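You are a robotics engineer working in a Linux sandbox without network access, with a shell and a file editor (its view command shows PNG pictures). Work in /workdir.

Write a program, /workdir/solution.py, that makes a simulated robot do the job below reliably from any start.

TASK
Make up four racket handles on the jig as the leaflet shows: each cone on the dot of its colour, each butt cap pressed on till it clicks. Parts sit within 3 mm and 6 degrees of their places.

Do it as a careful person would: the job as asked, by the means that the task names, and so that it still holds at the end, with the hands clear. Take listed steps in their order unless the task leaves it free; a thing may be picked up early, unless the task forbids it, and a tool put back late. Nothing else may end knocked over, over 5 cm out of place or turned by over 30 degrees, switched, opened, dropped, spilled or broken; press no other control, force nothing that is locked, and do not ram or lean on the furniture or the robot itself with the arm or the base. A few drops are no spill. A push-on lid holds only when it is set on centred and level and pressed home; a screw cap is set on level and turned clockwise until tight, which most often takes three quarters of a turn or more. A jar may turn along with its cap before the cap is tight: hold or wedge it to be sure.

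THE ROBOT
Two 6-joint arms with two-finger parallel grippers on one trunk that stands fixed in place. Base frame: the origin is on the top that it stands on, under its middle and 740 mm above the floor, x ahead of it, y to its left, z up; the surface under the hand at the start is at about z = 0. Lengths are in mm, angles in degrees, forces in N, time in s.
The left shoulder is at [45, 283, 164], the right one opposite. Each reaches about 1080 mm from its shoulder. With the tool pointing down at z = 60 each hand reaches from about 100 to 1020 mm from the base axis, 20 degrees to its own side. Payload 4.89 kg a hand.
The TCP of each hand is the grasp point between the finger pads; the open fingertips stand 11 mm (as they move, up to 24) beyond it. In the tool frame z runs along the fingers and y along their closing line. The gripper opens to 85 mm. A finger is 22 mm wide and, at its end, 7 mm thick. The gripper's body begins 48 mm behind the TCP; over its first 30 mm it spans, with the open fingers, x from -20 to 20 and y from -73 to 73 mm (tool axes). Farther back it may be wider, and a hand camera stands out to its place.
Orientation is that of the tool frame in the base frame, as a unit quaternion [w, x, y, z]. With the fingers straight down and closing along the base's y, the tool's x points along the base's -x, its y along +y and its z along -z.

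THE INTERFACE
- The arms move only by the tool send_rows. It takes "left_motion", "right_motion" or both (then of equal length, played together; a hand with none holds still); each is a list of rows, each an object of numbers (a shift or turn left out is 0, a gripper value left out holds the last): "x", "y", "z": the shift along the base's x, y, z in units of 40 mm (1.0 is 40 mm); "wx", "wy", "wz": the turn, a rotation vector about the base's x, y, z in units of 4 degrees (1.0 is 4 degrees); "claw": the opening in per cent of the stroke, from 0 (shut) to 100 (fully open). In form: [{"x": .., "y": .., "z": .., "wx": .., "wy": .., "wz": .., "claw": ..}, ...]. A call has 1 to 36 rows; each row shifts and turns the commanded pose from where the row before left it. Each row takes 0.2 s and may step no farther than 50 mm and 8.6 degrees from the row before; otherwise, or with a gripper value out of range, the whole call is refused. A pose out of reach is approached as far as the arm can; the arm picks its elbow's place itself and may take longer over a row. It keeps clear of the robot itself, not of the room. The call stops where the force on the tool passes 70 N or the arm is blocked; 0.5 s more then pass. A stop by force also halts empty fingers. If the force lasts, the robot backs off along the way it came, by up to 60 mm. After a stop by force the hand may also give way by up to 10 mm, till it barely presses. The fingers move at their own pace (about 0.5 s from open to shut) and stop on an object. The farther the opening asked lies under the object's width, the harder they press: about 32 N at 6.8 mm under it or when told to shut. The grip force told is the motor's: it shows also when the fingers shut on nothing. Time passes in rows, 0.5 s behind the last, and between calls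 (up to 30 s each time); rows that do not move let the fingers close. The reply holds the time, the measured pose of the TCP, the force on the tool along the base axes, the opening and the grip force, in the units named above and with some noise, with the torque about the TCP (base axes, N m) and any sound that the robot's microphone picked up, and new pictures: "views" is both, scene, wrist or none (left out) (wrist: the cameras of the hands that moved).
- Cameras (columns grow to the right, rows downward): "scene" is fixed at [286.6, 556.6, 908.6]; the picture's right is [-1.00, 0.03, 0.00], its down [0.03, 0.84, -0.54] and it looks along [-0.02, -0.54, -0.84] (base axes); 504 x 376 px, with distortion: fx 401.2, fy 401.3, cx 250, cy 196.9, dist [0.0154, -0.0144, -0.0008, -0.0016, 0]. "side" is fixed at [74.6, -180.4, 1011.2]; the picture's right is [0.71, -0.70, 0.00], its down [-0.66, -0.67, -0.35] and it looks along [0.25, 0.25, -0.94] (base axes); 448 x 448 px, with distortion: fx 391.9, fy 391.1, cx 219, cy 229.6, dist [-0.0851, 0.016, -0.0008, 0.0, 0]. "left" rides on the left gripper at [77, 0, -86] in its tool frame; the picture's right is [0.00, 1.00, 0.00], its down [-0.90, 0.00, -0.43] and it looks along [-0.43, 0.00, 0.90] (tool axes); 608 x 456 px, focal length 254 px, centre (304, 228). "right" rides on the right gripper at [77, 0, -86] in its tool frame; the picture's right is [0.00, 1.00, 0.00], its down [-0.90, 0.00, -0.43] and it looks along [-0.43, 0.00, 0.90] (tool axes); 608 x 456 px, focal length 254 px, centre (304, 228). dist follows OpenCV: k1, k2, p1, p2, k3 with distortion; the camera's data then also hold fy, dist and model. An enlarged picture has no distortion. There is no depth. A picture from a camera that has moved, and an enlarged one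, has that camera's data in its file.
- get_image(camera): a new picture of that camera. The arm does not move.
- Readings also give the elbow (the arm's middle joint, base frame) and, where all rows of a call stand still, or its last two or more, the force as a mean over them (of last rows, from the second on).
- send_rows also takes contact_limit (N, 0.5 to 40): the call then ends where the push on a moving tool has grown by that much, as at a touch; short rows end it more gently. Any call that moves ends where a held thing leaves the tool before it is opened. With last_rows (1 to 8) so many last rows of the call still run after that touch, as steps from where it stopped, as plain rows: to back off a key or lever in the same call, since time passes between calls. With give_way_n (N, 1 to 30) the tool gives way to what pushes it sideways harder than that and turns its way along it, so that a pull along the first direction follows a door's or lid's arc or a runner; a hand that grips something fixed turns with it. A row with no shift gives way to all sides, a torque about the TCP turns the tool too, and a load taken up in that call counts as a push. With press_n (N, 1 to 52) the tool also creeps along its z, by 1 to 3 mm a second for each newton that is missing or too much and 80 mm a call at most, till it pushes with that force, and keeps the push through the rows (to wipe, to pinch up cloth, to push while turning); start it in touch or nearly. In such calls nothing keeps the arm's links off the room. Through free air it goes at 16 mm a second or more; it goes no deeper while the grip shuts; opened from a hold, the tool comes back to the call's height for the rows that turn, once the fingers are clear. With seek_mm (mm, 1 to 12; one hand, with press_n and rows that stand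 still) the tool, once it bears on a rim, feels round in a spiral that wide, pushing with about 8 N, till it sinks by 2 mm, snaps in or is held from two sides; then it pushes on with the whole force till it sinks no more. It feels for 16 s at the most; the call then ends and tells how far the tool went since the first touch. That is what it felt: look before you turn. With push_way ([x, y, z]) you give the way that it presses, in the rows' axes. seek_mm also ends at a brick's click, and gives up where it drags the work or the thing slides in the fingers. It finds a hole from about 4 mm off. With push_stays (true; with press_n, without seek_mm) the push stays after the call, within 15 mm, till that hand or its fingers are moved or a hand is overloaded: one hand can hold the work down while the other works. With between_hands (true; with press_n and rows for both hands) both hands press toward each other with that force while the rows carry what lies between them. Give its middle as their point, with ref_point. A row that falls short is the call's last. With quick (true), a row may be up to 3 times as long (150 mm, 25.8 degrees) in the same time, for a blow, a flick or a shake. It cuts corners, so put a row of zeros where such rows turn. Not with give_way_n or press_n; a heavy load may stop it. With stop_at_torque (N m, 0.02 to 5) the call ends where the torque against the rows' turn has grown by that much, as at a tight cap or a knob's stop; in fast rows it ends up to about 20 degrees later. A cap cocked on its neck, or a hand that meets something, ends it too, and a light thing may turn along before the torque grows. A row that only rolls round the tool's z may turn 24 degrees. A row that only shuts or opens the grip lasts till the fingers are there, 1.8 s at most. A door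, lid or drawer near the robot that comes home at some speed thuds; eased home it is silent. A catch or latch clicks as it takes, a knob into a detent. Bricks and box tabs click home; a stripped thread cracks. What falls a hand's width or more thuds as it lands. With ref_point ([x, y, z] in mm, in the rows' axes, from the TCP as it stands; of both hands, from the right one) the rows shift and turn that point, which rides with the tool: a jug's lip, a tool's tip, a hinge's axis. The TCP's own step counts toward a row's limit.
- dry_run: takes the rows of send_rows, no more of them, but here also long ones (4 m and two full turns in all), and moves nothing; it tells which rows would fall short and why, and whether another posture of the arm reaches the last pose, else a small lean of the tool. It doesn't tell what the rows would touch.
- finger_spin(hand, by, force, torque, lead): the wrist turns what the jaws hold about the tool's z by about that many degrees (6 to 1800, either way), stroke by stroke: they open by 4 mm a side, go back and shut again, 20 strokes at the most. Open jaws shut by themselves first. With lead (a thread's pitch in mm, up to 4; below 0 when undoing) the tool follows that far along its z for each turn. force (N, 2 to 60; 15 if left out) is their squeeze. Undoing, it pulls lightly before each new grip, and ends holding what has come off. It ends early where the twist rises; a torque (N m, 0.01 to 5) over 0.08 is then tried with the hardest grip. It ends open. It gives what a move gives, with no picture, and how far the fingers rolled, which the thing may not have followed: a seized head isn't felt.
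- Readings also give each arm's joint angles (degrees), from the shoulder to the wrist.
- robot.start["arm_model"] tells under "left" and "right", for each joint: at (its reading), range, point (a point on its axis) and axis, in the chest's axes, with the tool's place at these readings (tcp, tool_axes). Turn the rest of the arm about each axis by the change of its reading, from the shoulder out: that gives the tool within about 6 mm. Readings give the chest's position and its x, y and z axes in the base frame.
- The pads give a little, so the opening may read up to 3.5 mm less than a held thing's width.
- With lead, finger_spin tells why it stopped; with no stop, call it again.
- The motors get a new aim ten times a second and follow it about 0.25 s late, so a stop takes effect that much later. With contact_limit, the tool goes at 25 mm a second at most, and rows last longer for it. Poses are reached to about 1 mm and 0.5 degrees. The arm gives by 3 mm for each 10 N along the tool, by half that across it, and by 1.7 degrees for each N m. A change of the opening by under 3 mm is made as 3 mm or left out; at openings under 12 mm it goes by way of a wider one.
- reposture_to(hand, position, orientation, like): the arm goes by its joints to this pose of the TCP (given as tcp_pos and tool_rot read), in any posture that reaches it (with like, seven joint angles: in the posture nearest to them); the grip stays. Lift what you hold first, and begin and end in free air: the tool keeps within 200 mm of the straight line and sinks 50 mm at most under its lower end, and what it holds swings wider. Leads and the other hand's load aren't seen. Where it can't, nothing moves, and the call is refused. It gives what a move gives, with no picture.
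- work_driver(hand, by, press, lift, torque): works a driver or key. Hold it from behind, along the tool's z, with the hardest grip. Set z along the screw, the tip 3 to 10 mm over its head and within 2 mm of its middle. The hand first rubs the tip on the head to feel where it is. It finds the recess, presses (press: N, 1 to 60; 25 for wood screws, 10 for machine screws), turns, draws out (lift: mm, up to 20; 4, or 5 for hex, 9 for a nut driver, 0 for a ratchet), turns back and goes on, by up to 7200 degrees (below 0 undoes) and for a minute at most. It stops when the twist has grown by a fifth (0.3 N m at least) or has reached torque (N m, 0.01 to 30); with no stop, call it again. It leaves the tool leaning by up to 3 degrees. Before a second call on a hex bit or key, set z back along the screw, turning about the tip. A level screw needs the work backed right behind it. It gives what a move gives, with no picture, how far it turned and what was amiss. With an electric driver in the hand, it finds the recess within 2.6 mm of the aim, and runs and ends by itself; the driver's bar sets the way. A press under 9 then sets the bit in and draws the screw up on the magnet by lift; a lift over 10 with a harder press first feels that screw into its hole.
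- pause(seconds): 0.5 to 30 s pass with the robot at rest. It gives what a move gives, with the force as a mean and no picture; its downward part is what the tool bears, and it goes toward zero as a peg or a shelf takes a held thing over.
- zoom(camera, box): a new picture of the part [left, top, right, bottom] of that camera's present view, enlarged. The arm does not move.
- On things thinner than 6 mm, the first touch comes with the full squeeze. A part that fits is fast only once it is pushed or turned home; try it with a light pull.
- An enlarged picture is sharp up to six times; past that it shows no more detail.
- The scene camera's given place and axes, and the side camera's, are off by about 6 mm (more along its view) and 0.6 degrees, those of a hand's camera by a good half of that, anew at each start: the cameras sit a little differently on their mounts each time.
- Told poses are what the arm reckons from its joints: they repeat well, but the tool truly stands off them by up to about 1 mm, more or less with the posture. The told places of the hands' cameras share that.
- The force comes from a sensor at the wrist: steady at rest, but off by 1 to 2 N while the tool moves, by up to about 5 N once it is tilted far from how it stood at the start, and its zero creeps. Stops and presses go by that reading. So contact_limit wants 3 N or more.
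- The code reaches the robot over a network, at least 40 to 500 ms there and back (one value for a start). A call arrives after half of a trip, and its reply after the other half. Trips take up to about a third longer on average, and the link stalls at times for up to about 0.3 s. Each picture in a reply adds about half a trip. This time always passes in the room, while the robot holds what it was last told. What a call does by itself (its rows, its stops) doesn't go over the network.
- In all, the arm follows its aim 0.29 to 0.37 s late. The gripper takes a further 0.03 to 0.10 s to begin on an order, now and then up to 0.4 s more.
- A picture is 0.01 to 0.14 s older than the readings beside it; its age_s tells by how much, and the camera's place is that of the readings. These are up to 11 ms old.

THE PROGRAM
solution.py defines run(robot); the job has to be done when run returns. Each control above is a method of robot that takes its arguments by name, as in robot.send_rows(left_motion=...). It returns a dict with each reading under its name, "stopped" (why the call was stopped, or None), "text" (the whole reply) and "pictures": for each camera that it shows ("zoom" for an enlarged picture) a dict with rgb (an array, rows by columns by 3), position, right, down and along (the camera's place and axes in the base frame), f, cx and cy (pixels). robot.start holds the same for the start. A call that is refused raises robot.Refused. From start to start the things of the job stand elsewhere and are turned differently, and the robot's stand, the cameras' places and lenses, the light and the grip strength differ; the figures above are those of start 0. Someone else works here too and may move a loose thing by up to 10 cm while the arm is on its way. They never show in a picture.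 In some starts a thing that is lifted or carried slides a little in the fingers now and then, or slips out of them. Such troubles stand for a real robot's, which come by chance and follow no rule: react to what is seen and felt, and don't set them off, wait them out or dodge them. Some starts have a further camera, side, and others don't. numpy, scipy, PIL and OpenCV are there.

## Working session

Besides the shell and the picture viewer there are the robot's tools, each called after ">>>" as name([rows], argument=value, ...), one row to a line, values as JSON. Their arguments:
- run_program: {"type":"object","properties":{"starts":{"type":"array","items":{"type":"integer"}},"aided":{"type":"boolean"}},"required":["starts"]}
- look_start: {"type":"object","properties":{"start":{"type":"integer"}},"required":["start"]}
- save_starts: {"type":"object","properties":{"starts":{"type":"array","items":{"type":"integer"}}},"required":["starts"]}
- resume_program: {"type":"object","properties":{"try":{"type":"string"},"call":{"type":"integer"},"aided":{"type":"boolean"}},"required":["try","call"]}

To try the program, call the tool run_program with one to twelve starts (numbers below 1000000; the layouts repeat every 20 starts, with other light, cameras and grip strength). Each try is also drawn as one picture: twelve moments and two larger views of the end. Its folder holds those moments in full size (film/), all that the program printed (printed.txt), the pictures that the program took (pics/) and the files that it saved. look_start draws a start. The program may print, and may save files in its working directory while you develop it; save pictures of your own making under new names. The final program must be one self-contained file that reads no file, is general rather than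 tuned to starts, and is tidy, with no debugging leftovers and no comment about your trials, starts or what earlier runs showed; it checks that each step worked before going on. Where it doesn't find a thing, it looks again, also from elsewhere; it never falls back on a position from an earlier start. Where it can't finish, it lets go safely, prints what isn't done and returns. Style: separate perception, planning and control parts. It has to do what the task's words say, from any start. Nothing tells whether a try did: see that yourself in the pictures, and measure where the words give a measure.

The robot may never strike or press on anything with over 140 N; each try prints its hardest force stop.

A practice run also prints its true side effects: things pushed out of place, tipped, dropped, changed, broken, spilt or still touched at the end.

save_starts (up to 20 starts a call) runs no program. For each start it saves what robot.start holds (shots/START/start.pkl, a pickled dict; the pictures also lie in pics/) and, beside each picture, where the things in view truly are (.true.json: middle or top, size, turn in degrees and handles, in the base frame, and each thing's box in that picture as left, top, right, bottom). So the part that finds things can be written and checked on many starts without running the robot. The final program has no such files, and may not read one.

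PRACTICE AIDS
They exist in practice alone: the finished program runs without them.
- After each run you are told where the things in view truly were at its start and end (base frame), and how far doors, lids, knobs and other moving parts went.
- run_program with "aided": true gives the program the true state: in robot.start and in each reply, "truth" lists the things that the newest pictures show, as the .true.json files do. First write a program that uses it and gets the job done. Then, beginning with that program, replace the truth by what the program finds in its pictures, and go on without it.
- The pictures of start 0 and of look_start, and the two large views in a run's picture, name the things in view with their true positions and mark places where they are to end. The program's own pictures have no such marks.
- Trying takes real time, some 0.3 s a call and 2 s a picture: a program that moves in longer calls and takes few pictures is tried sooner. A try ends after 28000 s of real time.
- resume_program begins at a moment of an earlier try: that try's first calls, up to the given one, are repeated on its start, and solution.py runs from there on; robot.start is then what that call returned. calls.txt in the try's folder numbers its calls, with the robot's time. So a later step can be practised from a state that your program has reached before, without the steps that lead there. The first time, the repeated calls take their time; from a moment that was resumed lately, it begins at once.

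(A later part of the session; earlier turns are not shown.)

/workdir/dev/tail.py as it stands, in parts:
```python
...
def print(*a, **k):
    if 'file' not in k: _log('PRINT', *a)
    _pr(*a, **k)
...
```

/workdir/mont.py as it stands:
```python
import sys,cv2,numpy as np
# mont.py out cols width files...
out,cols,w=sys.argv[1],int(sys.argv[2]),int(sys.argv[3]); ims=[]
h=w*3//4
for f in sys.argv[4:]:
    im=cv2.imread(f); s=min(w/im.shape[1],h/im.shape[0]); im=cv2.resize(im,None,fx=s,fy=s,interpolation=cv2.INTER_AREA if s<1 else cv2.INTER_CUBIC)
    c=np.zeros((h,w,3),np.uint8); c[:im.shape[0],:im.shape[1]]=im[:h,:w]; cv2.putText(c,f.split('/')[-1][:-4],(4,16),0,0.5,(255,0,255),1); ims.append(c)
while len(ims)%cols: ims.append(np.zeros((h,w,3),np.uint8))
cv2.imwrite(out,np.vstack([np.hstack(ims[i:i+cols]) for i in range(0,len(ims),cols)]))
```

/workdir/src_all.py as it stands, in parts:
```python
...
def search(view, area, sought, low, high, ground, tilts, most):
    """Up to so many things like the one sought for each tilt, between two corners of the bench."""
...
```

```bash
cd /workdir && sed -n '/== handle/,$p' runs/027_start53/log.txt | grep -v -E "board|jig \[|butt cap \[|contact_limit|plan None" | cut -c1-150 | sed 's/survey \(True\|False\).*/survey \1/' | sed -n 1,95p; ls runs/027_start53/*bad*
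```

```text
[308 1013s] == handle 3
[312 1029s]   plan right c2.9 g0 open39 lean1 pick1.9 [292.9 378.2 148.2]
[314 1031s]   examine handle [292.4 378.7  83. ] h0.9 t0.0 s0.97
[316 1033s]   plan right c2.4 g0 open39 lean0 pick2.0 [292.4 378.7 148.2]
[327 1053s]   held handle [273.1 175.8 224.2] h5.1 t0.1 s0.92 moved [-0.3 -0.8 -0.4] [-0.  -0.1 -0.1]
[328 1055s]   lower from [273.3 176.  129.2] t0.4
[331 1076s]   lower True [273.  176.2  64.2] F [0.6, 0.1, 2.1]
[335 1082s]   seated handle [272.9 176.5 138.6] h5.7 t0.2 s1.00 off [-0.3 -0.3 -0.4]
[335 1082s] == handle 2
[337 1085s]   plan right c1.7 g0 open39 lean0 pick1.1 [371.6 309.2 148.2]
[339 1088s]   examine handle [373.4 307.8  83. ] h45.9 t0.0 s0.78
[341 1090s]   plan right c1.4 g0 open39 lean0 pick1.1 [373.4 307.8 148.2]
[352 1109s] DROP handle [244.5 249.7 168.3]
[353 1111s] PRINT Trouble: the handle has slipped out of the fingers
[366 1147s] survey True
[366 1147s]       handle [373.2 378.8  83. ] h4.1 t0.8 s0.97
[366 1147s]       handle [293.9 308.9  83. ] h4.2 t1.5 s0.94
[366 1147s]       handle [330.3 237.1  75. ] h-3.0 t5.0 s0.83
[366 1147s] == handle 1
[370 1161s]   plan left c2.7 g0 open39 lean1 pick1.1 [372.3 378.5 148.2]
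[371 1162s]     track False handle [330.3 237.1  75. ] h-3.0 t5.0 s0.83 moved [0. 0. 0.]
[372 1163s]   examine handle [371.5 379.5  83. ] h1.1 t0.0 s0.97
[374 1165s]   plan left c1.6 g0 open39 lean0 pick1.1 [371.5 379.5 148.2]
[380 1179s]      left {} [340.1, 292.4, 289.3] F [0.2, -0.1, 0.1] w 0.0 stopped in row 4 (left hand): the held thing left the tool; the comman []
[380 1179s] PRINT Trouble: the handle has slipped out of the fingers
[392 1214s] survey True
[392 1214s]       handle [370.9 355.7  83. ] h11.1 t0.5 s0.97
[392 1214s]       handle [293.9 309.   83. ] h33.1 t1.7 s0.94
[392 1214s]       handle [328.2 243.9  12. ] h164.6 t89.7 s0.88
[392 1214s] == handle 0
[396 1234s]   plan right c3.1 g0 open39 lean1 pick2.1 [370.3 355.7 148.2]
[398 1237s]   examine handle [370.4 355.8  83. ] h-1.7 t0.0 s0.94
[400 1239s]   plan right c2.6 g0 open39 lean0 pick2.1 [370.4 355.8 148.2]
[409 1258s]   held handle [ 62.4 156.8 225.5] h5.0 t0.3 s0.89 moved [ 0.8 -1.  -0.8] [ 0.   0.3 -0.2]
[411 1261s]   lower from [ 63.8 156.9 129. ] t0.3
[414 1282s]   lower True [ 64.  156.9  64.2] F [-0.5, 0.3, 1.8]
[418 1289s]   seated handle [ 63.4 157.3 139. ] h5.8 t0.2 s1.00 off [-0.5 -0.5 -0. ]
[418 1289s] == handle 2
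[420 1292s]   plan right c1.7 g0 open39 lean0 pick1.1 [293.8 305.7 148.2]
[422 1294s]   examine handle [293.4 305.5  83. ] h46.1 t0.0 s0.95
[424 1296s]   plan right c1.3 g0 open39 lean0 pick1.1 [293.4 305.5 148.2]
[430 1309s] DROP handle [327.9 311.8 150.2]
[431 1311s] PRINT Trouble: the handle has slipped out of the fingers
[444 1369s] survey True
[444 1369s]       handle [331.9 237.   75. ] h38.5 t5.0 s0.79
[444 1369s]       handle [315.2 257.8  12. ] h-92.0 t89.8 s0.91
[444 1369s] == handle 1
[448 1386s]   plan right c2.0 g0 open39 lean5 pick1.2 [331.5 231.3 140. ]
[449 1387s]     track False handle [331.9 237.   75. ] h38.5 t5.0 s0.79 moved [0. 0. 0.]
[449 1387s]     track True handle [319.4 255.6  12. ] h-136.9 t89.8 s0.68 moved [ 4.2 -2.2 -0. ]
[450 1388s]   examine handle [327.3 243.7  12.5] h-152.0 t90.3 s0.77
[454 1395s]     track True handle [316.1 252.2  12. ] h-94.8 t89.2 s0.59 moved [-3.3 -3.5  0. ]
[455 1396s]    examine TROUBLE the handle is not where it was
[455 1396s] PRINT Trouble: the handle is not where it was
[466 1427s] survey True
[466 1427s]       handle [332.  237.1  75. ] h-2.8 t4.9 s0.80
[466 1427s]       handle [ 175.6 -176.2   83. ] h27.5 t3.6 s0.70
[466 1427s] == handle 2
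[469 1442s]   plan left c2.3 g0 open39 lean4 pick1.2 [ 172.2 -178.5  148.1]
[470 1442s]     track False handle [ 175.6 -176.2   83. ] h27.5 t3.6 s0.70 moved [0. 0. 0.]
[471 1444s]    examine TROUBLE the handle is not where it was
[471 1444s] PRINT Trouble: the handle is not where it was
[482 1502s] survey False
[482 1502s]       handle [331.8 236.8  75. ] h39.2 t4.8 s0.78
[482 1502s]       handle [262.3 243.7  75. ] h31.8 t1.9 s0.53
[492 1576s] survey False
[492 1576s]       handle [331.8 236.8  75. ] h39.2 t4.8 s0.76
[492 1576s]       handle [263.5 247.6  75. ] h40.5 t1.2 s0.57
[492 1576s] == handle 1
[495 1597s]   plan right c3.0 g0 open39 lean1 pick2.2 [263.9 246.3 140.2]
[496 1598s]     track False handle [263.5 247.6  75. ] h40.5 t1.2 s0.57 moved [0. 0. 0.]
[497 1600s]    examine TROUBLE the handle is not where it was
[497 1600s] PRINT Trouble: the handle is not where it was
[508 1640s] survey True
[508 1640s]       handle [332.2 237.   75. ] h37.6 t5.0 s0.77
[508 1640s]       handle [ 300.7 -255.3   20. ] h71.5 t90.1 s0.65
[508 1640s] == handle 2
[512 1656s]   plan right c2.0 g0 open39 lean5 pick1.2 [331.6 231.4 140. ]
[513 1657s]     track False handle [332.2 237.   75. ] h37.6 t5.0 s0.77 moved [0. 0. 0.]
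[514 1658s]   examine handle [327.  243.8  12.4] h37.4 t90.1 s0.82
[519 1668s]     track True handle [ 297.6 -259.5   20. ] h176.4 t89.7 s0.66 moved [-3.1 -4.2  0. ]
[520 1669s]   examine handle [ 296.7 -260.    21.9] h166.7 t87.7 s0.53
[525 1687s]   plan left c31.4 g7.7 open34 lean43 pick16.5 [ 319.6 -260.    41. ]
[527 1689s]    examine TROUBLE the handle is not where it was
[527 1689s] PRINT Trouble: the handle is not where it was
[538 1734s] survey False
[538 1734s]       handle [332.1 236.8  75. ] h39.0 t4.9 s0.81
[538 1734s]       handle [ 181.1 -201.2   83. ] h20.7 t1.8 s0.47
[548 1785s] survey False
[548 1785s]       handle [332.1 237.1  75. ] h-3.7 t4.8 s0.77
[548 1785s]       handle [357.5 236.   75. ] h42.4 t4.3 s0.50
[548 1785s] == handle 1
[552 1808s]   plan right c3.1 g0 open39 lean4 pick2.2 [358.4 231.2 140. ]
[554 1811s]   examine handle [350.4 242.7  12.4] h152.6 t90.4 s0.99
[559 1821s]     track False handle [332.1 237.1  75. ] h-3.7 t4.8 s0.77 moved [0. 0. 0.]
runs/027_start53/o455_examine_bad.jpg
runs/027_start53/o471_examine_bad.jpg
runs/027_start53/o497_examine_bad.jpg
runs/027_start53/o527_examine_bad.jpg
runs/027_start53/o560_examine_bad.jpg
runs/027_start53/o585_examine_bad.jpg
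runs/027_start53/o622_examine_bad.jpg
```

```bash
cd /workdir && R=runs/027_start53; python mont.py v/a.png 3 560 $R/o366_survey.jpg $R/o444_survey.jpg $R/o450_examine.jpg $R/o455_examine_bad.jpg $R/o520_examine.jpg runs/027_start54/$(ls runs/027_start54 | grep examine | sed -n 7p); sed -n '/green cone has slipped/,/== handle/p' runs/027_start54/log.txt | grep -E "green|plan|==" | cut -c1-150 | head -24; tail -75 $R/log.txt | grep -B7 "fell short" | cut -c1-220; grep -B7 "fell short" $R/log.txt | cut -c1-220
```

```text
[203  792s] PRINT Trouble: the green cone has slipped out of the fingers
[216  824s] survey True [ -60. -600.] [636. 750.] ['yellow', 'blue', 'red', 'green'] [('leaflet', array([408.,  51.])), ('heap', array([ 264., -495.])
[216  824s]       green cone [228.1  77.4  10.4] h51.2 t80.2 s0.96
[216  824s] == cone 1
[220  861s]   plan right c17.6 g1.2 open40 lean35 pick10.9 [ 292.2 -257.3   35.3]
[224  865s]   plan right c8.7 g0 open40 lean21 pick4.0 [ 290.  -260.4   38. ]
[228  869s]   plan right c8.4 g0 open40 lean20 pick3.9 [ 289.4 -261.6   37.8]
[255  949s] == cone 3
[255  961s]   plan None
[260  973s]   examine green cone [227.8  77.6  11.2] h52.1 t77.8 s0.98
[260  983s]   plan None
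[260 1004s]   plan None
[260 1021s]   plan None
[260 1034s]   plan None
[260 1131s]   plan None
[260 1220s]   plan None
[260 1311s]   plan None
[260 1371s]   plan None
[260 1384s]   plan None
[260 1396s]   plan None
[260 1473s]   plan None
[260 1589s]   plan None
[260 1665s]   plan None
[260 1666s]   plan None
[692 2283s]   examine handle [334.1 243.5  12.4] h32.6 t89.7 s0.74
[692 2284s]   plan None
[695 2309s]   plan right c10.6 g5.2 open39 lean0 pick4.0 [339.2 243.3  35.5]
[697 2310s]   examine handle [338.1 243.4  12.1] h105.0 t90.1 s0.73
[699 2326s]   plan right c10.5 g5.2 open39 lean0 pick4.1 [343.1 243.2  35.3]
[708 2356s]      right {'contact_limit': 5} [319.6, -15.2, 34.5] F [-1.4, 0.0, 1.2] w 24.0 stopped in row 20 (right hand): the force on the tool changed by as mu []
[709 2358s]      right {'contact_limit': 5} [319.6, -15.2, 34.5] F [-1.0, 0.6, 1.5] w 24.0 stopped in row 4 (right hand): the force on the tool changed by as muc []
[714 2370s] PRINT Trouble: the right arm did not get there: it fell short
```

View /workdir/v/a.png

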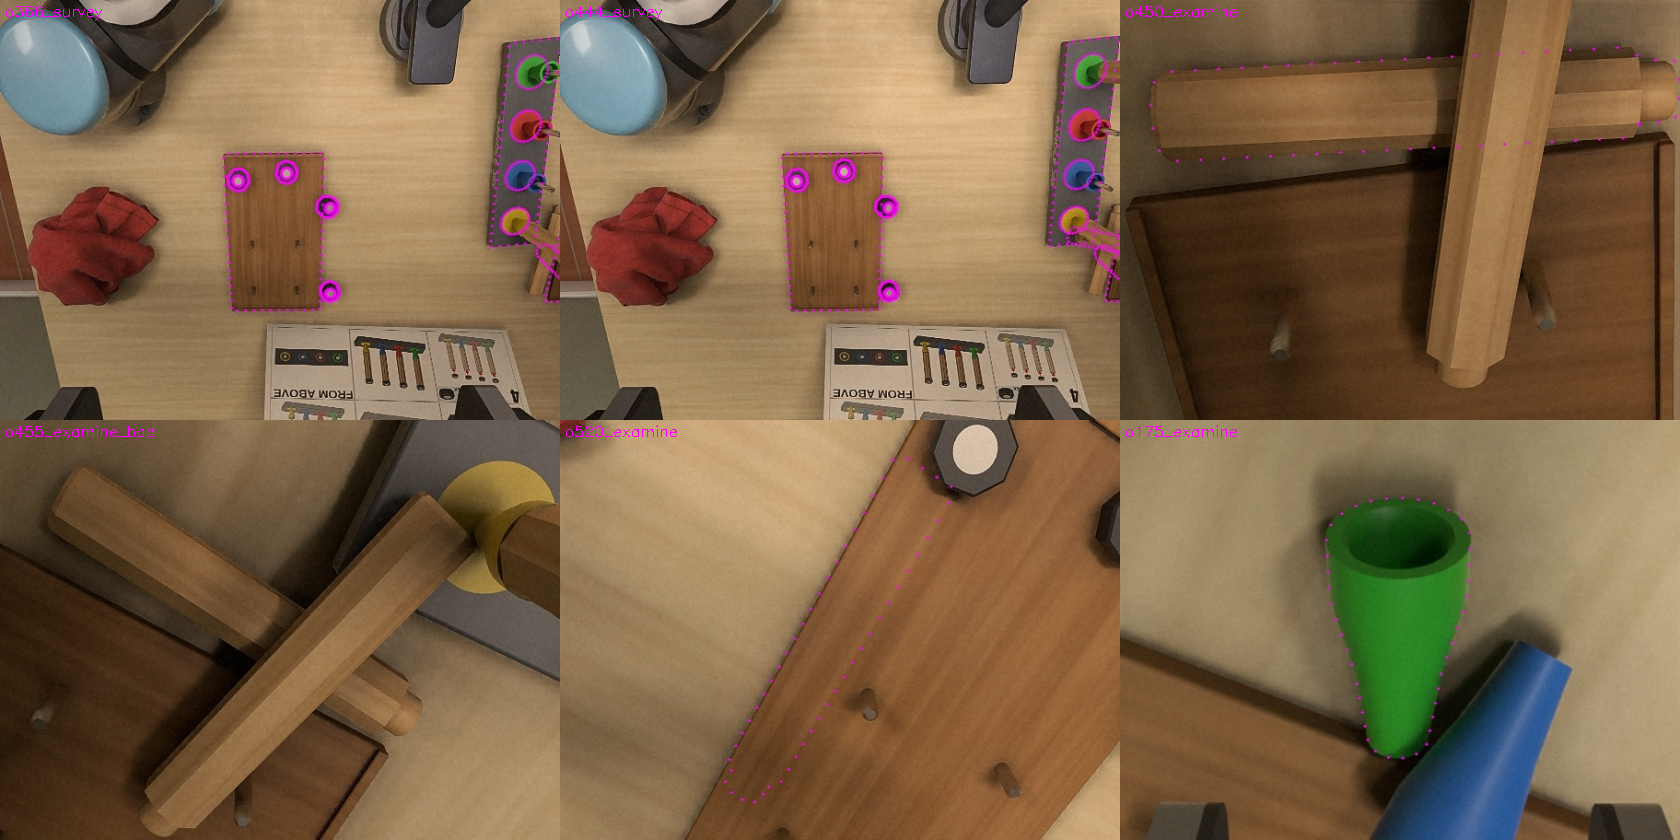

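```bash
cd /workdir && sed -n '/== butt cap/,$p' runs/027_start41/log.txt | grep -E "==|DROP|PRINT|seated|lower|heard|held|press" | cut -c1-175; echo; grep -E "seated handle \[27" runs/027_start53/log.txt | cut -c1-150; echo; for r in runs/02[1-7]*/log.txt; do grep -H -E "seated (butt cap|handle)" $r; done | python -c "
import sys,re,numpy as np
last={};d=[]
for l in sys.stdin:
    run=l.split('/')[1]; m=re.search(r'seated (butt cap|handle) \[\s*(\S+)\s+(\S+)\s+\S+\s*\] h(\S+) t(\S+) s(\S+)',l)
    k=(run,round(float(m[2])/30),round(float(m[3])/30)); h=float(m[4])
    if m[1]=='handle': last[k]=h
    elif k in last: d.append((abs((h-last[k]+22.5)%45-22.5),run,l.split('[')[1][:4]))
d.sort(reverse=True); print(len(d),np.percentile([x[0] for x in d],(50,90,99)),[(round(a,1),b,c) for a,b,c in d[:10]])
"
```

```text
[447 1175s] == butt cap 0
[463 1212s] DROP butt cap [206.2 -62.5 133.7]
[464 1213s] PRINT Trouble: the butt cap has slipped out of the fingers
[477 1268s] == butt cap 1
[494 1322s]   held butt cap [159.6  39.4 288.9] h-45.7 t1.0 s0.97 moved [ 0.   0.6 -4.1] [ 0.  -0.6  0.2]
[494 1322s]   seated handle [160.3  40.6 138.8] h90.6 t0.1 s1.00 off [ 0.2  0.6 -0.2]
[496 1326s]   lower from [160.8  40.2 222. ] t0.1
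[499 1340s]   lower True [161.6  39.6 203.6] F [-0.1, -0.3, 1.3]
[503 1347s]   seated butt cap [160.5  40.2 211.4] h90.5 t0.9 s1.00 off [0.4 0.1 0.4]
[508 1354s]   seated butt cap [160.6  39.9 211.3] h90.5 t1.0 s1.00 off [0.3 0.1 0.3]
[512 1367s]      left {'press_n': 18, 'push_way': [0, 0, -1]} [161.2, 38.7, 242.6] F [-0.5, -0.3, 17.9] w 0.0  []
[514 1374s]      left {'press_n': 34, 'push_way': [0, 0, -1]} [161.5, 38.4, 241.6] F [-0.8, 0.7, 34.2] w 0.0  ['heard: snap']
[517 1380s] == butt cap 2
[530 1425s] DROP butt cap [277.  -83.9 141.2]
[531 1426s]      left {} [279.5, -86.8, 162.2] F [0.5, -0.8, -0.1] w 50.8  ['heard: thud']
[531 1426s] PRINT Trouble: the butt cap has slipped out of the fingers
[544 1468s] == butt cap 3
[560 1559s]   held butt cap [160.  166.5 282.8] h89.0 t0.6 s0.90 moved [-1.6 -0.3  0.6] [0.2 0.4 0.2]
[560 1559s]   seated handle [160.4 179.8 138.9] h90.4 t0.0 s0.98 off [ 0.7  0.2 -0.1]
[561 1561s]   lower from [160.2 179.4 222. ] t0.4
[564 1574s]   lower True [160.8 179.  203.9] F [0.1, -0.5, 1.5]
[568 1581s]   seated butt cap [160.4 180.4 211. ] h90.3 t0.5 s0.98 off [ 0.7  0.9 -0. ]
[573 1588s]   seated butt cap [160.3 180.2 211.2] h90.4 t0.9 s1.00 off [0.4 0.5 0.2]
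[577 1599s]      left {'press_n': 18, 'push_way': [0, 0, -1]} [161.1, 180.0, 241.7] F [0.1, -0.7, 18.5] w 0.0  ['heard: snap']
[580 1604s] == butt cap 0
[602 1672s]      left {} [310.1, 16.3, 105.7] F [1.9, -0.6, 1.9] w 0.0 stopped in row 4 (left hand): the held thing left the tool; the comman []
[602 1672s] PRINT Trouble: the butt cap has slipped out of the fingers
[615 1721s] == butt cap 2
[658 1879s]   held butt cap [158.4 138.7 274.9] h-90.7 t0.2 s0.90 moved [ 2.1 -0.   1.3] [0.1 0.1 0.3]
[658 1879s]   seated handle [159.5 110.6 138.2] h83.2 t0.1 s0.89 off [ 0.9  1.3 -0.8]
[660 1883s]   lower from [159.8 110.8 221.2] t0.2
[663 1899s]   lower True [160.3 111.8 204. ] F [-0.1, 1.9, 3.0]
[667 1905s]   seated butt cap [159.8 109.8 210.7] h83.2 t0.4 s0.96 off [ 1.2  0.4 -0.3]
[672 1912s]   seated butt cap [160.  110.6 211.7] h83.1 t1.1 s1.00 off [1.5 1.3 0.7]
[676 1924s]      right {'press_n': 18, 'push_way': [0, 0, -1]} [160.9, 111.2, 241.9] F [-0.5, -0.5, 17.8] w 0.0  ['heard: snap']
[679 1929s] == butt cap 0
[710 2048s] DROP butt cap [256.  106.4 125.7]
[711 2049s]      right {} [259.3, 91.1, 140.1] F [2.0, -3.3, -2.0] w 51.7  ['heard: thud']
[711 2049s] PRINT Trouble: the butt cap has slipped out of the fingers
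[724 2092s] == butt cap 0
[776 2222s]   held butt cap [161.3 -29.9 283.8] h-0.8 t0.2 s0.96 moved [-1.5  0.2  0.1] [-0.  -0.3  0.3]
[776 2222s]   seated handle [159.6 -30.1 138.8] h89.3 t0.1 s1.00 off [-0.2  0.3 -0.2]
[777 2224s]   lower from [159.3 -30.  222.6] t0.3
[779 2237s]   lower True [160.3 -30.7 203.6] F [0.1, -0.5, 0.7]
[783 2243s]   seated butt cap [160.1 -30.2 211.1] h89.0 t0.9 s1.00 off [0.4 0.5 0.1]
[788 2248s]   seated butt cap [160.2 -30.1 211.1] h89.2 t0.9 s1.00 off [0.2 0.4 0.1]
[792 2260s]      left {'press_n': 18, 'push_way': [0, 0, -1]} [160.9, -30.9, 242.7] F [-0.1, -0.3, 19.0] w 0.0  []
[794 2267s]      left {'press_n': 34, 'push_way': [0, 0, -1]} [161.5, -31.4, 241.4] F [-0.8, 2.2, 32.6] w 0.0  ['heard: snap']
[800 2277s] PRINT All four handles are made up.

[335 1082s]   seated handle [272.9 176.5 138.6] h5.7 t0.2 s1.00 off [-0.3 -0.3 -0.4]
[870 2844s]   seated handle [271.3 176.1 138.9] h-1.2 t0.1 s1.00 off [-0.8 -0.2 -0.1]

390 [0.2   0.4   0.511] [(0.8, '024_start72', '431 '), (0.7, '027_start42', '600 '), (0.7, '023_start63', '418 '), (0.6, '022_start50', '383 '), (0.5, '027_start54', '639 '), (0.5, '027_start48', '766 '), (0.5, '027_start47', '629 '), (0.5, '027_start45', '830 '), (0.5, '027_start45', '682 '), (0.5, '027_start45', '583 ')]
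```

```bash
cd /workdir && ls && cat build.sh && wc -l src/* && cat src/e_job.py
```

```text
build.sh
dev
mont.py
pics
runs
shots
solution.py
src
src_all.py
start0
tab.py
v
#!/bin/sh
cd /workdir; cat src/*.py > solution.py
[ "$1" = final ] || cat dev/tail.py >> solution.py
python -c "import ast;ast.parse(open('solution.py').read())" && wc -l solution.py
  282 src/a_model.py
  632 src/b_perception.py
  445 src/c_planning.py
  176 src/d_control.py
  401 src/e_job.py
 1936 total


# ======================================================================================
# The job
# ======================================================================================

TRIES = 4              # at one thing within a step
ROUNDS = 6             # at a whole step
SETBACKS = (Trouble, ValueError, cv2.error)   # the last two come from pictures that allow no fit
PRESS_FORCES = (18, 34, 52)
OVER_LEAFLET = 325.0   # a height of the TCP at which the hand passes over the leaflet
HEIGHT_DOUBT = {CONE: 3.5, HANDLE: 8.0, CAP: 2.5}   # how well the height of a held part is known


class Job:
    """One hand works at a time; the other waits at its park, high over the back of the bench."""

    def __init__(self, robot):
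        start = robot.start
        arms = {side: Arm(start["arm_model"][side], np.array(start["chest position"])) for side in SIDES}
        self.link, self.bench = Link(robot), Bench()
        self.hands = {side: Hand(self.link, side) for side in SIDES}
        self.eyes = Eyes(self.link, self.hands, arms)
        self.planner = Planner(self.bench, arms, lambda side: self.hands[side].pose)
        self.hand = None   # the one that is away from its park

    # Getting about

    def stow(self):
        """Lifts both hands over the leaflet, draws them from under the shelf and parks them."""
        for side, sign in SIDES.items():
            hand = self.hands[side]
            hand.glide(shift(z=max(OVER_LEAFLET - hand.pose[2, 3], 0)) @ hand.pose)
            hand.glide(shift(280, 220 * sign, hand.pose[2, 3]) @ DOWN)
            hand.glide(shift(250, 220 * sign, 600) @ DOWN)
            hand.glide(self.planner.parks[side])

    def park(self):
        if self.hand:
            if not self.travel(self.hand.side, self.planner.parks[self.hand.side]):
                raise Trouble(f"the {self.hand.side} hand finds no way back")
            self.hand.spread(85)
            self.hand = None

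    def travel(self, side, goal, opening=None, beyond=()):
        """Takes a hand to a goal if there is a way there, and on through the poses `beyond`."""
        hand = self.hands[side]
        opening = hand.opening if opening is None else opening
        legs = self.planner.route(side, goal, hand.width if hand.load else opening, hand.load)
        if legs is None:
            return False
        if self.hand is not hand:
            self.park()
        if not hand.reaches([pose for leg in legs for pose in leg] + list(beyond)):
            return False
        self.hand = hand
        if not hand.load:
            hand.spread(opening)
        for leg in legs:
            hand.follow(leg)
        return True

    def visit(self, side, accesses, opening=None, rise=0.0, back=0.0):
        """Goes to the first access that can be reached, or stops so far above and behind it."""
        for access in accesses[:8]:
            if self.travel(side, shift(z=rise) @ access.tool @ shift(z=-back), opening, [access.tool]):
                return access
        return None

    def side_costs(self):
        return {side: 1.5 * (self.hand not in (None, hand)) for side, hand in self.hands.items()}

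    def withdraw(self):
        """Opens the hand and draws it back from the work."""
        self.hand.spread(self.hand.opening)
        if self.hand.feel(-STANDOFF * self.hand.pose[:3, 2], limit=10):
            raise Trouble(f"the {self.hand.side} hand is caught")

    # Looking

    def take_stock(self):
        """Surveys the bench from the parks and, if something is missing, from elsewhere too."""
        self.park()
        overviews = [self.eyes.overview(side) for side in SIDES]
        wholes = [whole for whole, _ in overviews]
        tiles = [tile for _, some in overviews for tile in some]
        if not self.bench.seated:
            measure_room(wholes, self.bench)
        if not survey(tiles, self.bench):
            for side, sign in SIDES.items():
                places = self.planner.viewpoints(side, (300, 270 * sign, 0), 420)
                if self.visit(side, self.planner.by_effort(side, places), 85):
                    tiles += [self.eyes.look(side)]
            self.park()
            survey(tiles, self.bench)
        if self.bench.jig is None:
            raise Trouble("the jig is not in sight")

    def calibrate(self, side):
        views = []
        for distance, roll in ((380, 0), (190, -135), (190, -45), (190, 45), (190, 135)):
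            places = self.planner.viewpoints(side, self.bench.jig.centre, distance)
            places.sort(key=lambda place: place.cost + abs(np.degrees(place.posture[5]) - roll) / 25)
            if self.visit(side, places, 85):
                views.append(self.eyes.look(side))
        if len(views) < 3:
            raise Trouble(f"the {side} hand cannot look at the jig from enough sides")
        calibrate(self.eyes.cameras[side], views, self.bench.jig)

    def prepare(self):
        if self.bench.jig is None:
            self.take_stock()
        for side, camera in self.eyes.cameras.items():
            if not camera.calibrated:
                self.calibrate(side)

    def look_closely(self, thing, margin):
        """Updates what is round a thing, and gives an enlarged picture of it."""
        whole = self.eyes.look(self.hand.side)
        refresh(whole, self.bench, thing)
        return self.eyes.close_up(self.hand.side, whole, carry(thing.pose, thing.shape.corners), margin)

    def confirm(self, shape, station):
        """Whether a part is seen on its seat, from where the hand is or from another side."""
        side = self.hand.side
        for attempt in range(3):
            if attempt:
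                places = self.planner.viewpoints(side, self.bench.seat(shape, station).centre, 190)
                places = [place for place in places if not self.hand.near(place.tool, 999, 70)]
                self.visit(side, self.planner.by_effort(side, places), 85)
            view = self.look_closely(self.bench.seat(shape, station), 15)
            seat = self.bench.seat(shape, station)
            seen = find_seated(view, seat, self.bench.assembly_without(station))
            if seen.score > 0.4 and length(seen.centre - seat.centre) < 3:
                return seen
        return None

    # Handling

    def approach(self, parts, target, spare_plans=()):
        """Goes to look at one of the parts from where it can be taken for a target."""
        failures = Counter()
        for plan in chain(self.planner.plans(parts, target, self.side_costs()), spare_plans):
            if failures[plan.side, plan.part] < 3:
                if self.visit(plan.side, [plan.pick], plan.grasp.opening, back=STANDOFF):
                    return plan
                failures[plan.side, plan.part] += 1
        return None

    def inspect(self, part):
        """Has a close look at a part, with whichever hand can."""
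        part.examined = True
        for side in sorted(SIDES, key=self.side_costs().get):
            if self.visit(side, self.planner.inspections(side, part), 85):
                examine(self.look_closely(part, 15), part, self.bench)
                return

    def take(self, parts, target):
        """Picks up one of the parts for a target, and tells whether any of them can go there."""
        plan = self.approach(parts, target)
        for attempt in range(TRIES):
            if plan is None:
                return False
            hand, looked_from, part, before = self.hand, self.hand.pose, plan.part, replace(plan.part)
            examine(self.look_closely(part, 15), part, self.bench)
            move = part.centre - before.centre
            confirmed = length(move) < 3 and part.pose[:3, 2] @ before.pose[:3, 2] > 0.99
            same = replace(plan, pick=replace(plan.pick, tool=shift(*move) @ plan.pick.tool))
            plan = self.approach([part], target, [same] if confirmed else [])
            if plan and (confirmed and attempt > 0 or self.hand is hand and hand.near(looked_from, 25, 30)):
                self.grip(plan)
                return True
        raise Trouble(f"no steady look at the {parts[0].label}")

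    def grip(self, plan):
        hand, part = self.hand, plan.part
        hand.aim(plan.pick.tool @ shift(z=-STANDOFF), np.array([0, 0, STANDOFF]))
        try:
            hand.feel(plan.pick.tool[:3, 3] - hand.pose[:3, 3])
            if not hand.near(plan.pick.tool, 3.5, 3):
                raise Trouble(f"something is in the way of the fingers at the {part.label}")
            hand.shut()
            if not -7 < hand.width - plan.grasp.width < 4:
                raise Trouble(f"the fingers have missed the {part.label}")
            hand.load, hand.span = replace(part, pose=plan.grasp.held), hand.width
            if hand.feel((0, 0, self.planner.lift(part)), limit=12):
                raise Trouble(f"the {part.label} does not come free")
        except Trouble:
            self.withdraw()
            raise
        self.bench.loose.remove(part)

    def carry_to(self, target):
        """Takes the held part to the end of a target's way, and gives the access that it is for."""
        hand = self.hand
        places = self.planner.accesses(hand.side, target, hand.load.pose, hand.opening)
        places = self.planner.by_effort(hand.side, places)
        return self.visit(hand.side, places, rise=target.rise, back=target.back)

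    def put_down(self, targets):
        """Sets the held part on the top at the first of some targets that can be reached."""
        hand = self.hand
        for target in targets:
            if self.carry_to(target):
                hand.feel((0, 0, 25 - target.rise))
                hand.feel((0, 0, -30), step=1.5, limit=5)
                self.bench.loose.append(replace(hand.held, examined=False))
                self.withdraw()
                return
        raise Trouble(f"there is no place to put the {hand.load.label} down")

    def line_up(self, station):
        """Brings the held part just over its seat, by what the camera shows of both."""
        hand, bench, shape = self.hand, self.bench, self.hand.load.shape
        for _ in range(TRIES):
            target = self.planner.seating(bench.seat(shape, station))
            if not self.carry_to(target):
                raise Trouble(f"there is no way to the seat of the {hand.load.label}")
            whole = self.eyes.look(hand.side)
            others = bench.assembly() + bench.loose + [hand.held]
            if in_sight(whole, bench.jig, others) > 0.25 and not track(whole, bench.jig, others, flat):
                raise Trouble("the jig is not where it was")
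            seat = bench.seat(shape, station)
            shown = [hand.held, seat] if shape is CAP else [hand.held]
            corners = np.vstack([carry(thing.pose, shape.corners) for thing in shown])
            view = self.eyes.close_up(hand.side, whole, corners, 12)
            hand.load = find_held(view, hand.load, hand.pose)
            if shape is CAP:
                handle = find_seated(view, bench.seat(HANDLE, station), [hand.held])
                if handle.score < 0.4:
                    continue
                top = handle.pose @ shift(z=HANDLE.top)
                seat.pose = shift(*top[:2, 3], SEAT[CAP]) @ turn(z=heading(top))
            goal = shift(z=target.rise) @ nearest_variant(seat, hand.held.pose).pose @ inverse(hand.load.pose)
            if hand.near(goal @ shift(z=-target.back), 12, 8):
                hand.aim(goal, hand.load.pose[:3, 3])
                return
        raise Trouble(f"the {hand.load.label} cannot be lined up")

    def lower(self, seek):
        """Slides the lined-up part down, and tells whether it came to rest on its seat."""
        hand, shape = self.hand, self.hand.load.shape
        highest, lowest = SEAT[shape] + HEIGHT_DOUBT[shape], SEAT[shape] - HEIGHT_DOUBT[shape]

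        def down_to(height, step, limit):
            return hand.feel((0, 0, min(height - hand.held.pose[2, 3], 0)), step, limit)

        if down_to(max(MOUTH[shape] - 16, highest + 2), 1, 8):
            if not seek:
                return False
            hand.push(10, seek_mm=5)
        if down_to(highest + 1.5, 5, 14):
            return False
        for _ in range(3):
            if not hand.touch((0, 0, lowest - 4.5 - hand.held.pose[2, 3]), 1, 8):
                break
            if hand.held.pose[2, 3] < highest:
                return True
        return False

    def put_on(self, station):
        """Puts the held part on a station, lets go of it and checks that it is there."""
        hand, part = self.hand, self.hand.load
        for attempt in range(TRIES):
            self.line_up(station)
            hover, clicks = hand.pose[2, 3], self.link.clicks
            try:
                if self.lower(seek=attempt > 0):
                    break
                hand.feel((0, 0, hover - hand.pose[2, 3]), limit=20)
            except Trouble:
                if hand.load:
                    raise
                break
        else:
            raise Trouble(f"the {part.label} does not go on")
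        self.withdraw()
        if not self.confirm(part.shape, station):
            raise Trouble(f"the {part.label} is not on its seat")
        self.bench.seated.add((part.shape, station))
        if part.shape is CAP and self.link.clicks > clicks:
            self.bench.clicked.add(station)

    def move_aside(self, part, target):
        """Sets a part down anew on its way to a target, and tells whether it could be taken."""
        for rest in self.planner.stopovers(part, target):
            if self.take([part], rest):
                self.put_down(chain([rest], self.planner.rests(part)))
                return True
        return False

    def mount(self, shape, station):
        """Fetches the part for a station, by way of the bench top if one grasp will not do."""
        for _ in range(3 * TRIES):
            seat = self.bench.seat(shape, station)
            parts = [part for part in self.bench.loose if part.label == seat.label]
            if not parts:
                raise Trouble(f"no loose {seat.label} is in sight")
            target = self.planner.seating(seat)
            if self.take(parts, target):
                self.put_on(station)
                return
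            unseen = [part for part in parts if not part.examined]
            if unseen:
                self.inspect(unseen[0])
            elif not any(self.move_aside(part, target) for part in sorted(parts, key=lambda part: part.tilt)):
                break
        raise Trouble(f"the {seat.label} cannot be reached")

    def press(self, station):
        """Presses a cap with the shut fingertips, harder each time, till it clicks."""
        cap = self.bench.seat(CAP, station)
        costs = self.side_costs()
        ways = {side: self.planner.by_effort(side, self.planner.presses(side, cap)) for side in SIDES}
        sides = [side for side in SIDES if ways[side]]
        sides.sort(key=lambda side: costs[side] + ways[side][0].cost)
        access = next(filter(None, (self.visit(side, ways[side], 0, back=STANDOFF) for side in sides)), None)
        seen = access and self.confirm(CAP, station)
        if not seen:
            raise Trouble("the cap cannot be reached for pressing")
        hand, clicks = self.hand, self.link.clicks
        access = replace(access, tool=shift(*(seen.centre - cap.centre) * (1, 1, 0)) @ access.tool)
        if not self.visit(hand.side, [access], 0):
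            raise Trouble("the cap cannot be reached for pressing")
        if hand.touch((0, 0, -HOVER - 5), 1, 5):
            for force in PRESS_FORCES:
                if self.link.clicks == clicks:
                    hand.push(force)
        if self.link.clicks > clicks:
            self.bench.clicked.add(station)
        hand.glide(access.tool)
        hand.glide(access.tool @ shift(z=-STANDOFF))
        if station not in self.bench.clicked:
            raise Trouble("the cap has not clicked")

    # The whole

    def recover(self):
        if self.hand and self.hand.load:
            self.put_down(self.planner.rests(self.hand.load))
        self.take_stock()

    def work_through(self, steps):
        """Does the steps, coming back to those that went wrong a few times."""
        failures = dict.fromkeys(steps, 0)
        stale = False
        while failures:
            step = min(failures, key=failures.get)
            try:
                if stale:
                    self.recover()
                stale = False
                step()
                del failures[step]
            except SETBACKS as trouble:
                print(f"Trouble: {trouble}")
                stale = True
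                failures[step] += 1
                if failures[step] == ROUNDS:
                    del failures[step]

    def finish_station(self, shape, station):
        if (shape, station) not in self.bench.seated:
            self.mount(shape, station)
        if shape is CAP and station not in self.bench.clicked:
            self.press(station)

    def work(self):
        self.stow()
        self.work_through([self.prepare])
        if not all(camera.calibrated for camera in self.eyes.cameras.values()):
            raise Trouble("the cameras could not be set by the jig")
        stations = self.planner.stations()
        for shape in PARTS:
            self.work_through([self.recover])
            self.work_through([partial(self.finish_station, shape, station) for station in stations])
            stations = [station for station in stations if (shape, station) in self.bench.seated]

    def leave(self):
        """Leaves the hands empty and clear of the work."""
        if self.hand and self.hand.load:
            self.put_down(self.planner.rests(self.hand.load))
        self.park()

    def undone(self):
        missing = [f"station {station + 1} has no {shape.name}" for shape in PARTS
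                   for station in range(len(STATIONS)) if (shape, station) not in self.bench.seated]
        return missing + [f"the cap of station {station + 1} has not clicked"
                          for shape, station in self.bench.seated
                          if shape is CAP and station not in self.bench.clicked]


def run(robot):
    job = Job(robot)
    for stage in (job.work, job.leave):
        try:
            stage()
        except SETBACKS as trouble:
            print(f"Trouble: {trouble}")
    undone = job.undone()
    print("Not done: " + "; ".join(undone) if undone else "All four handles are made up.")
```

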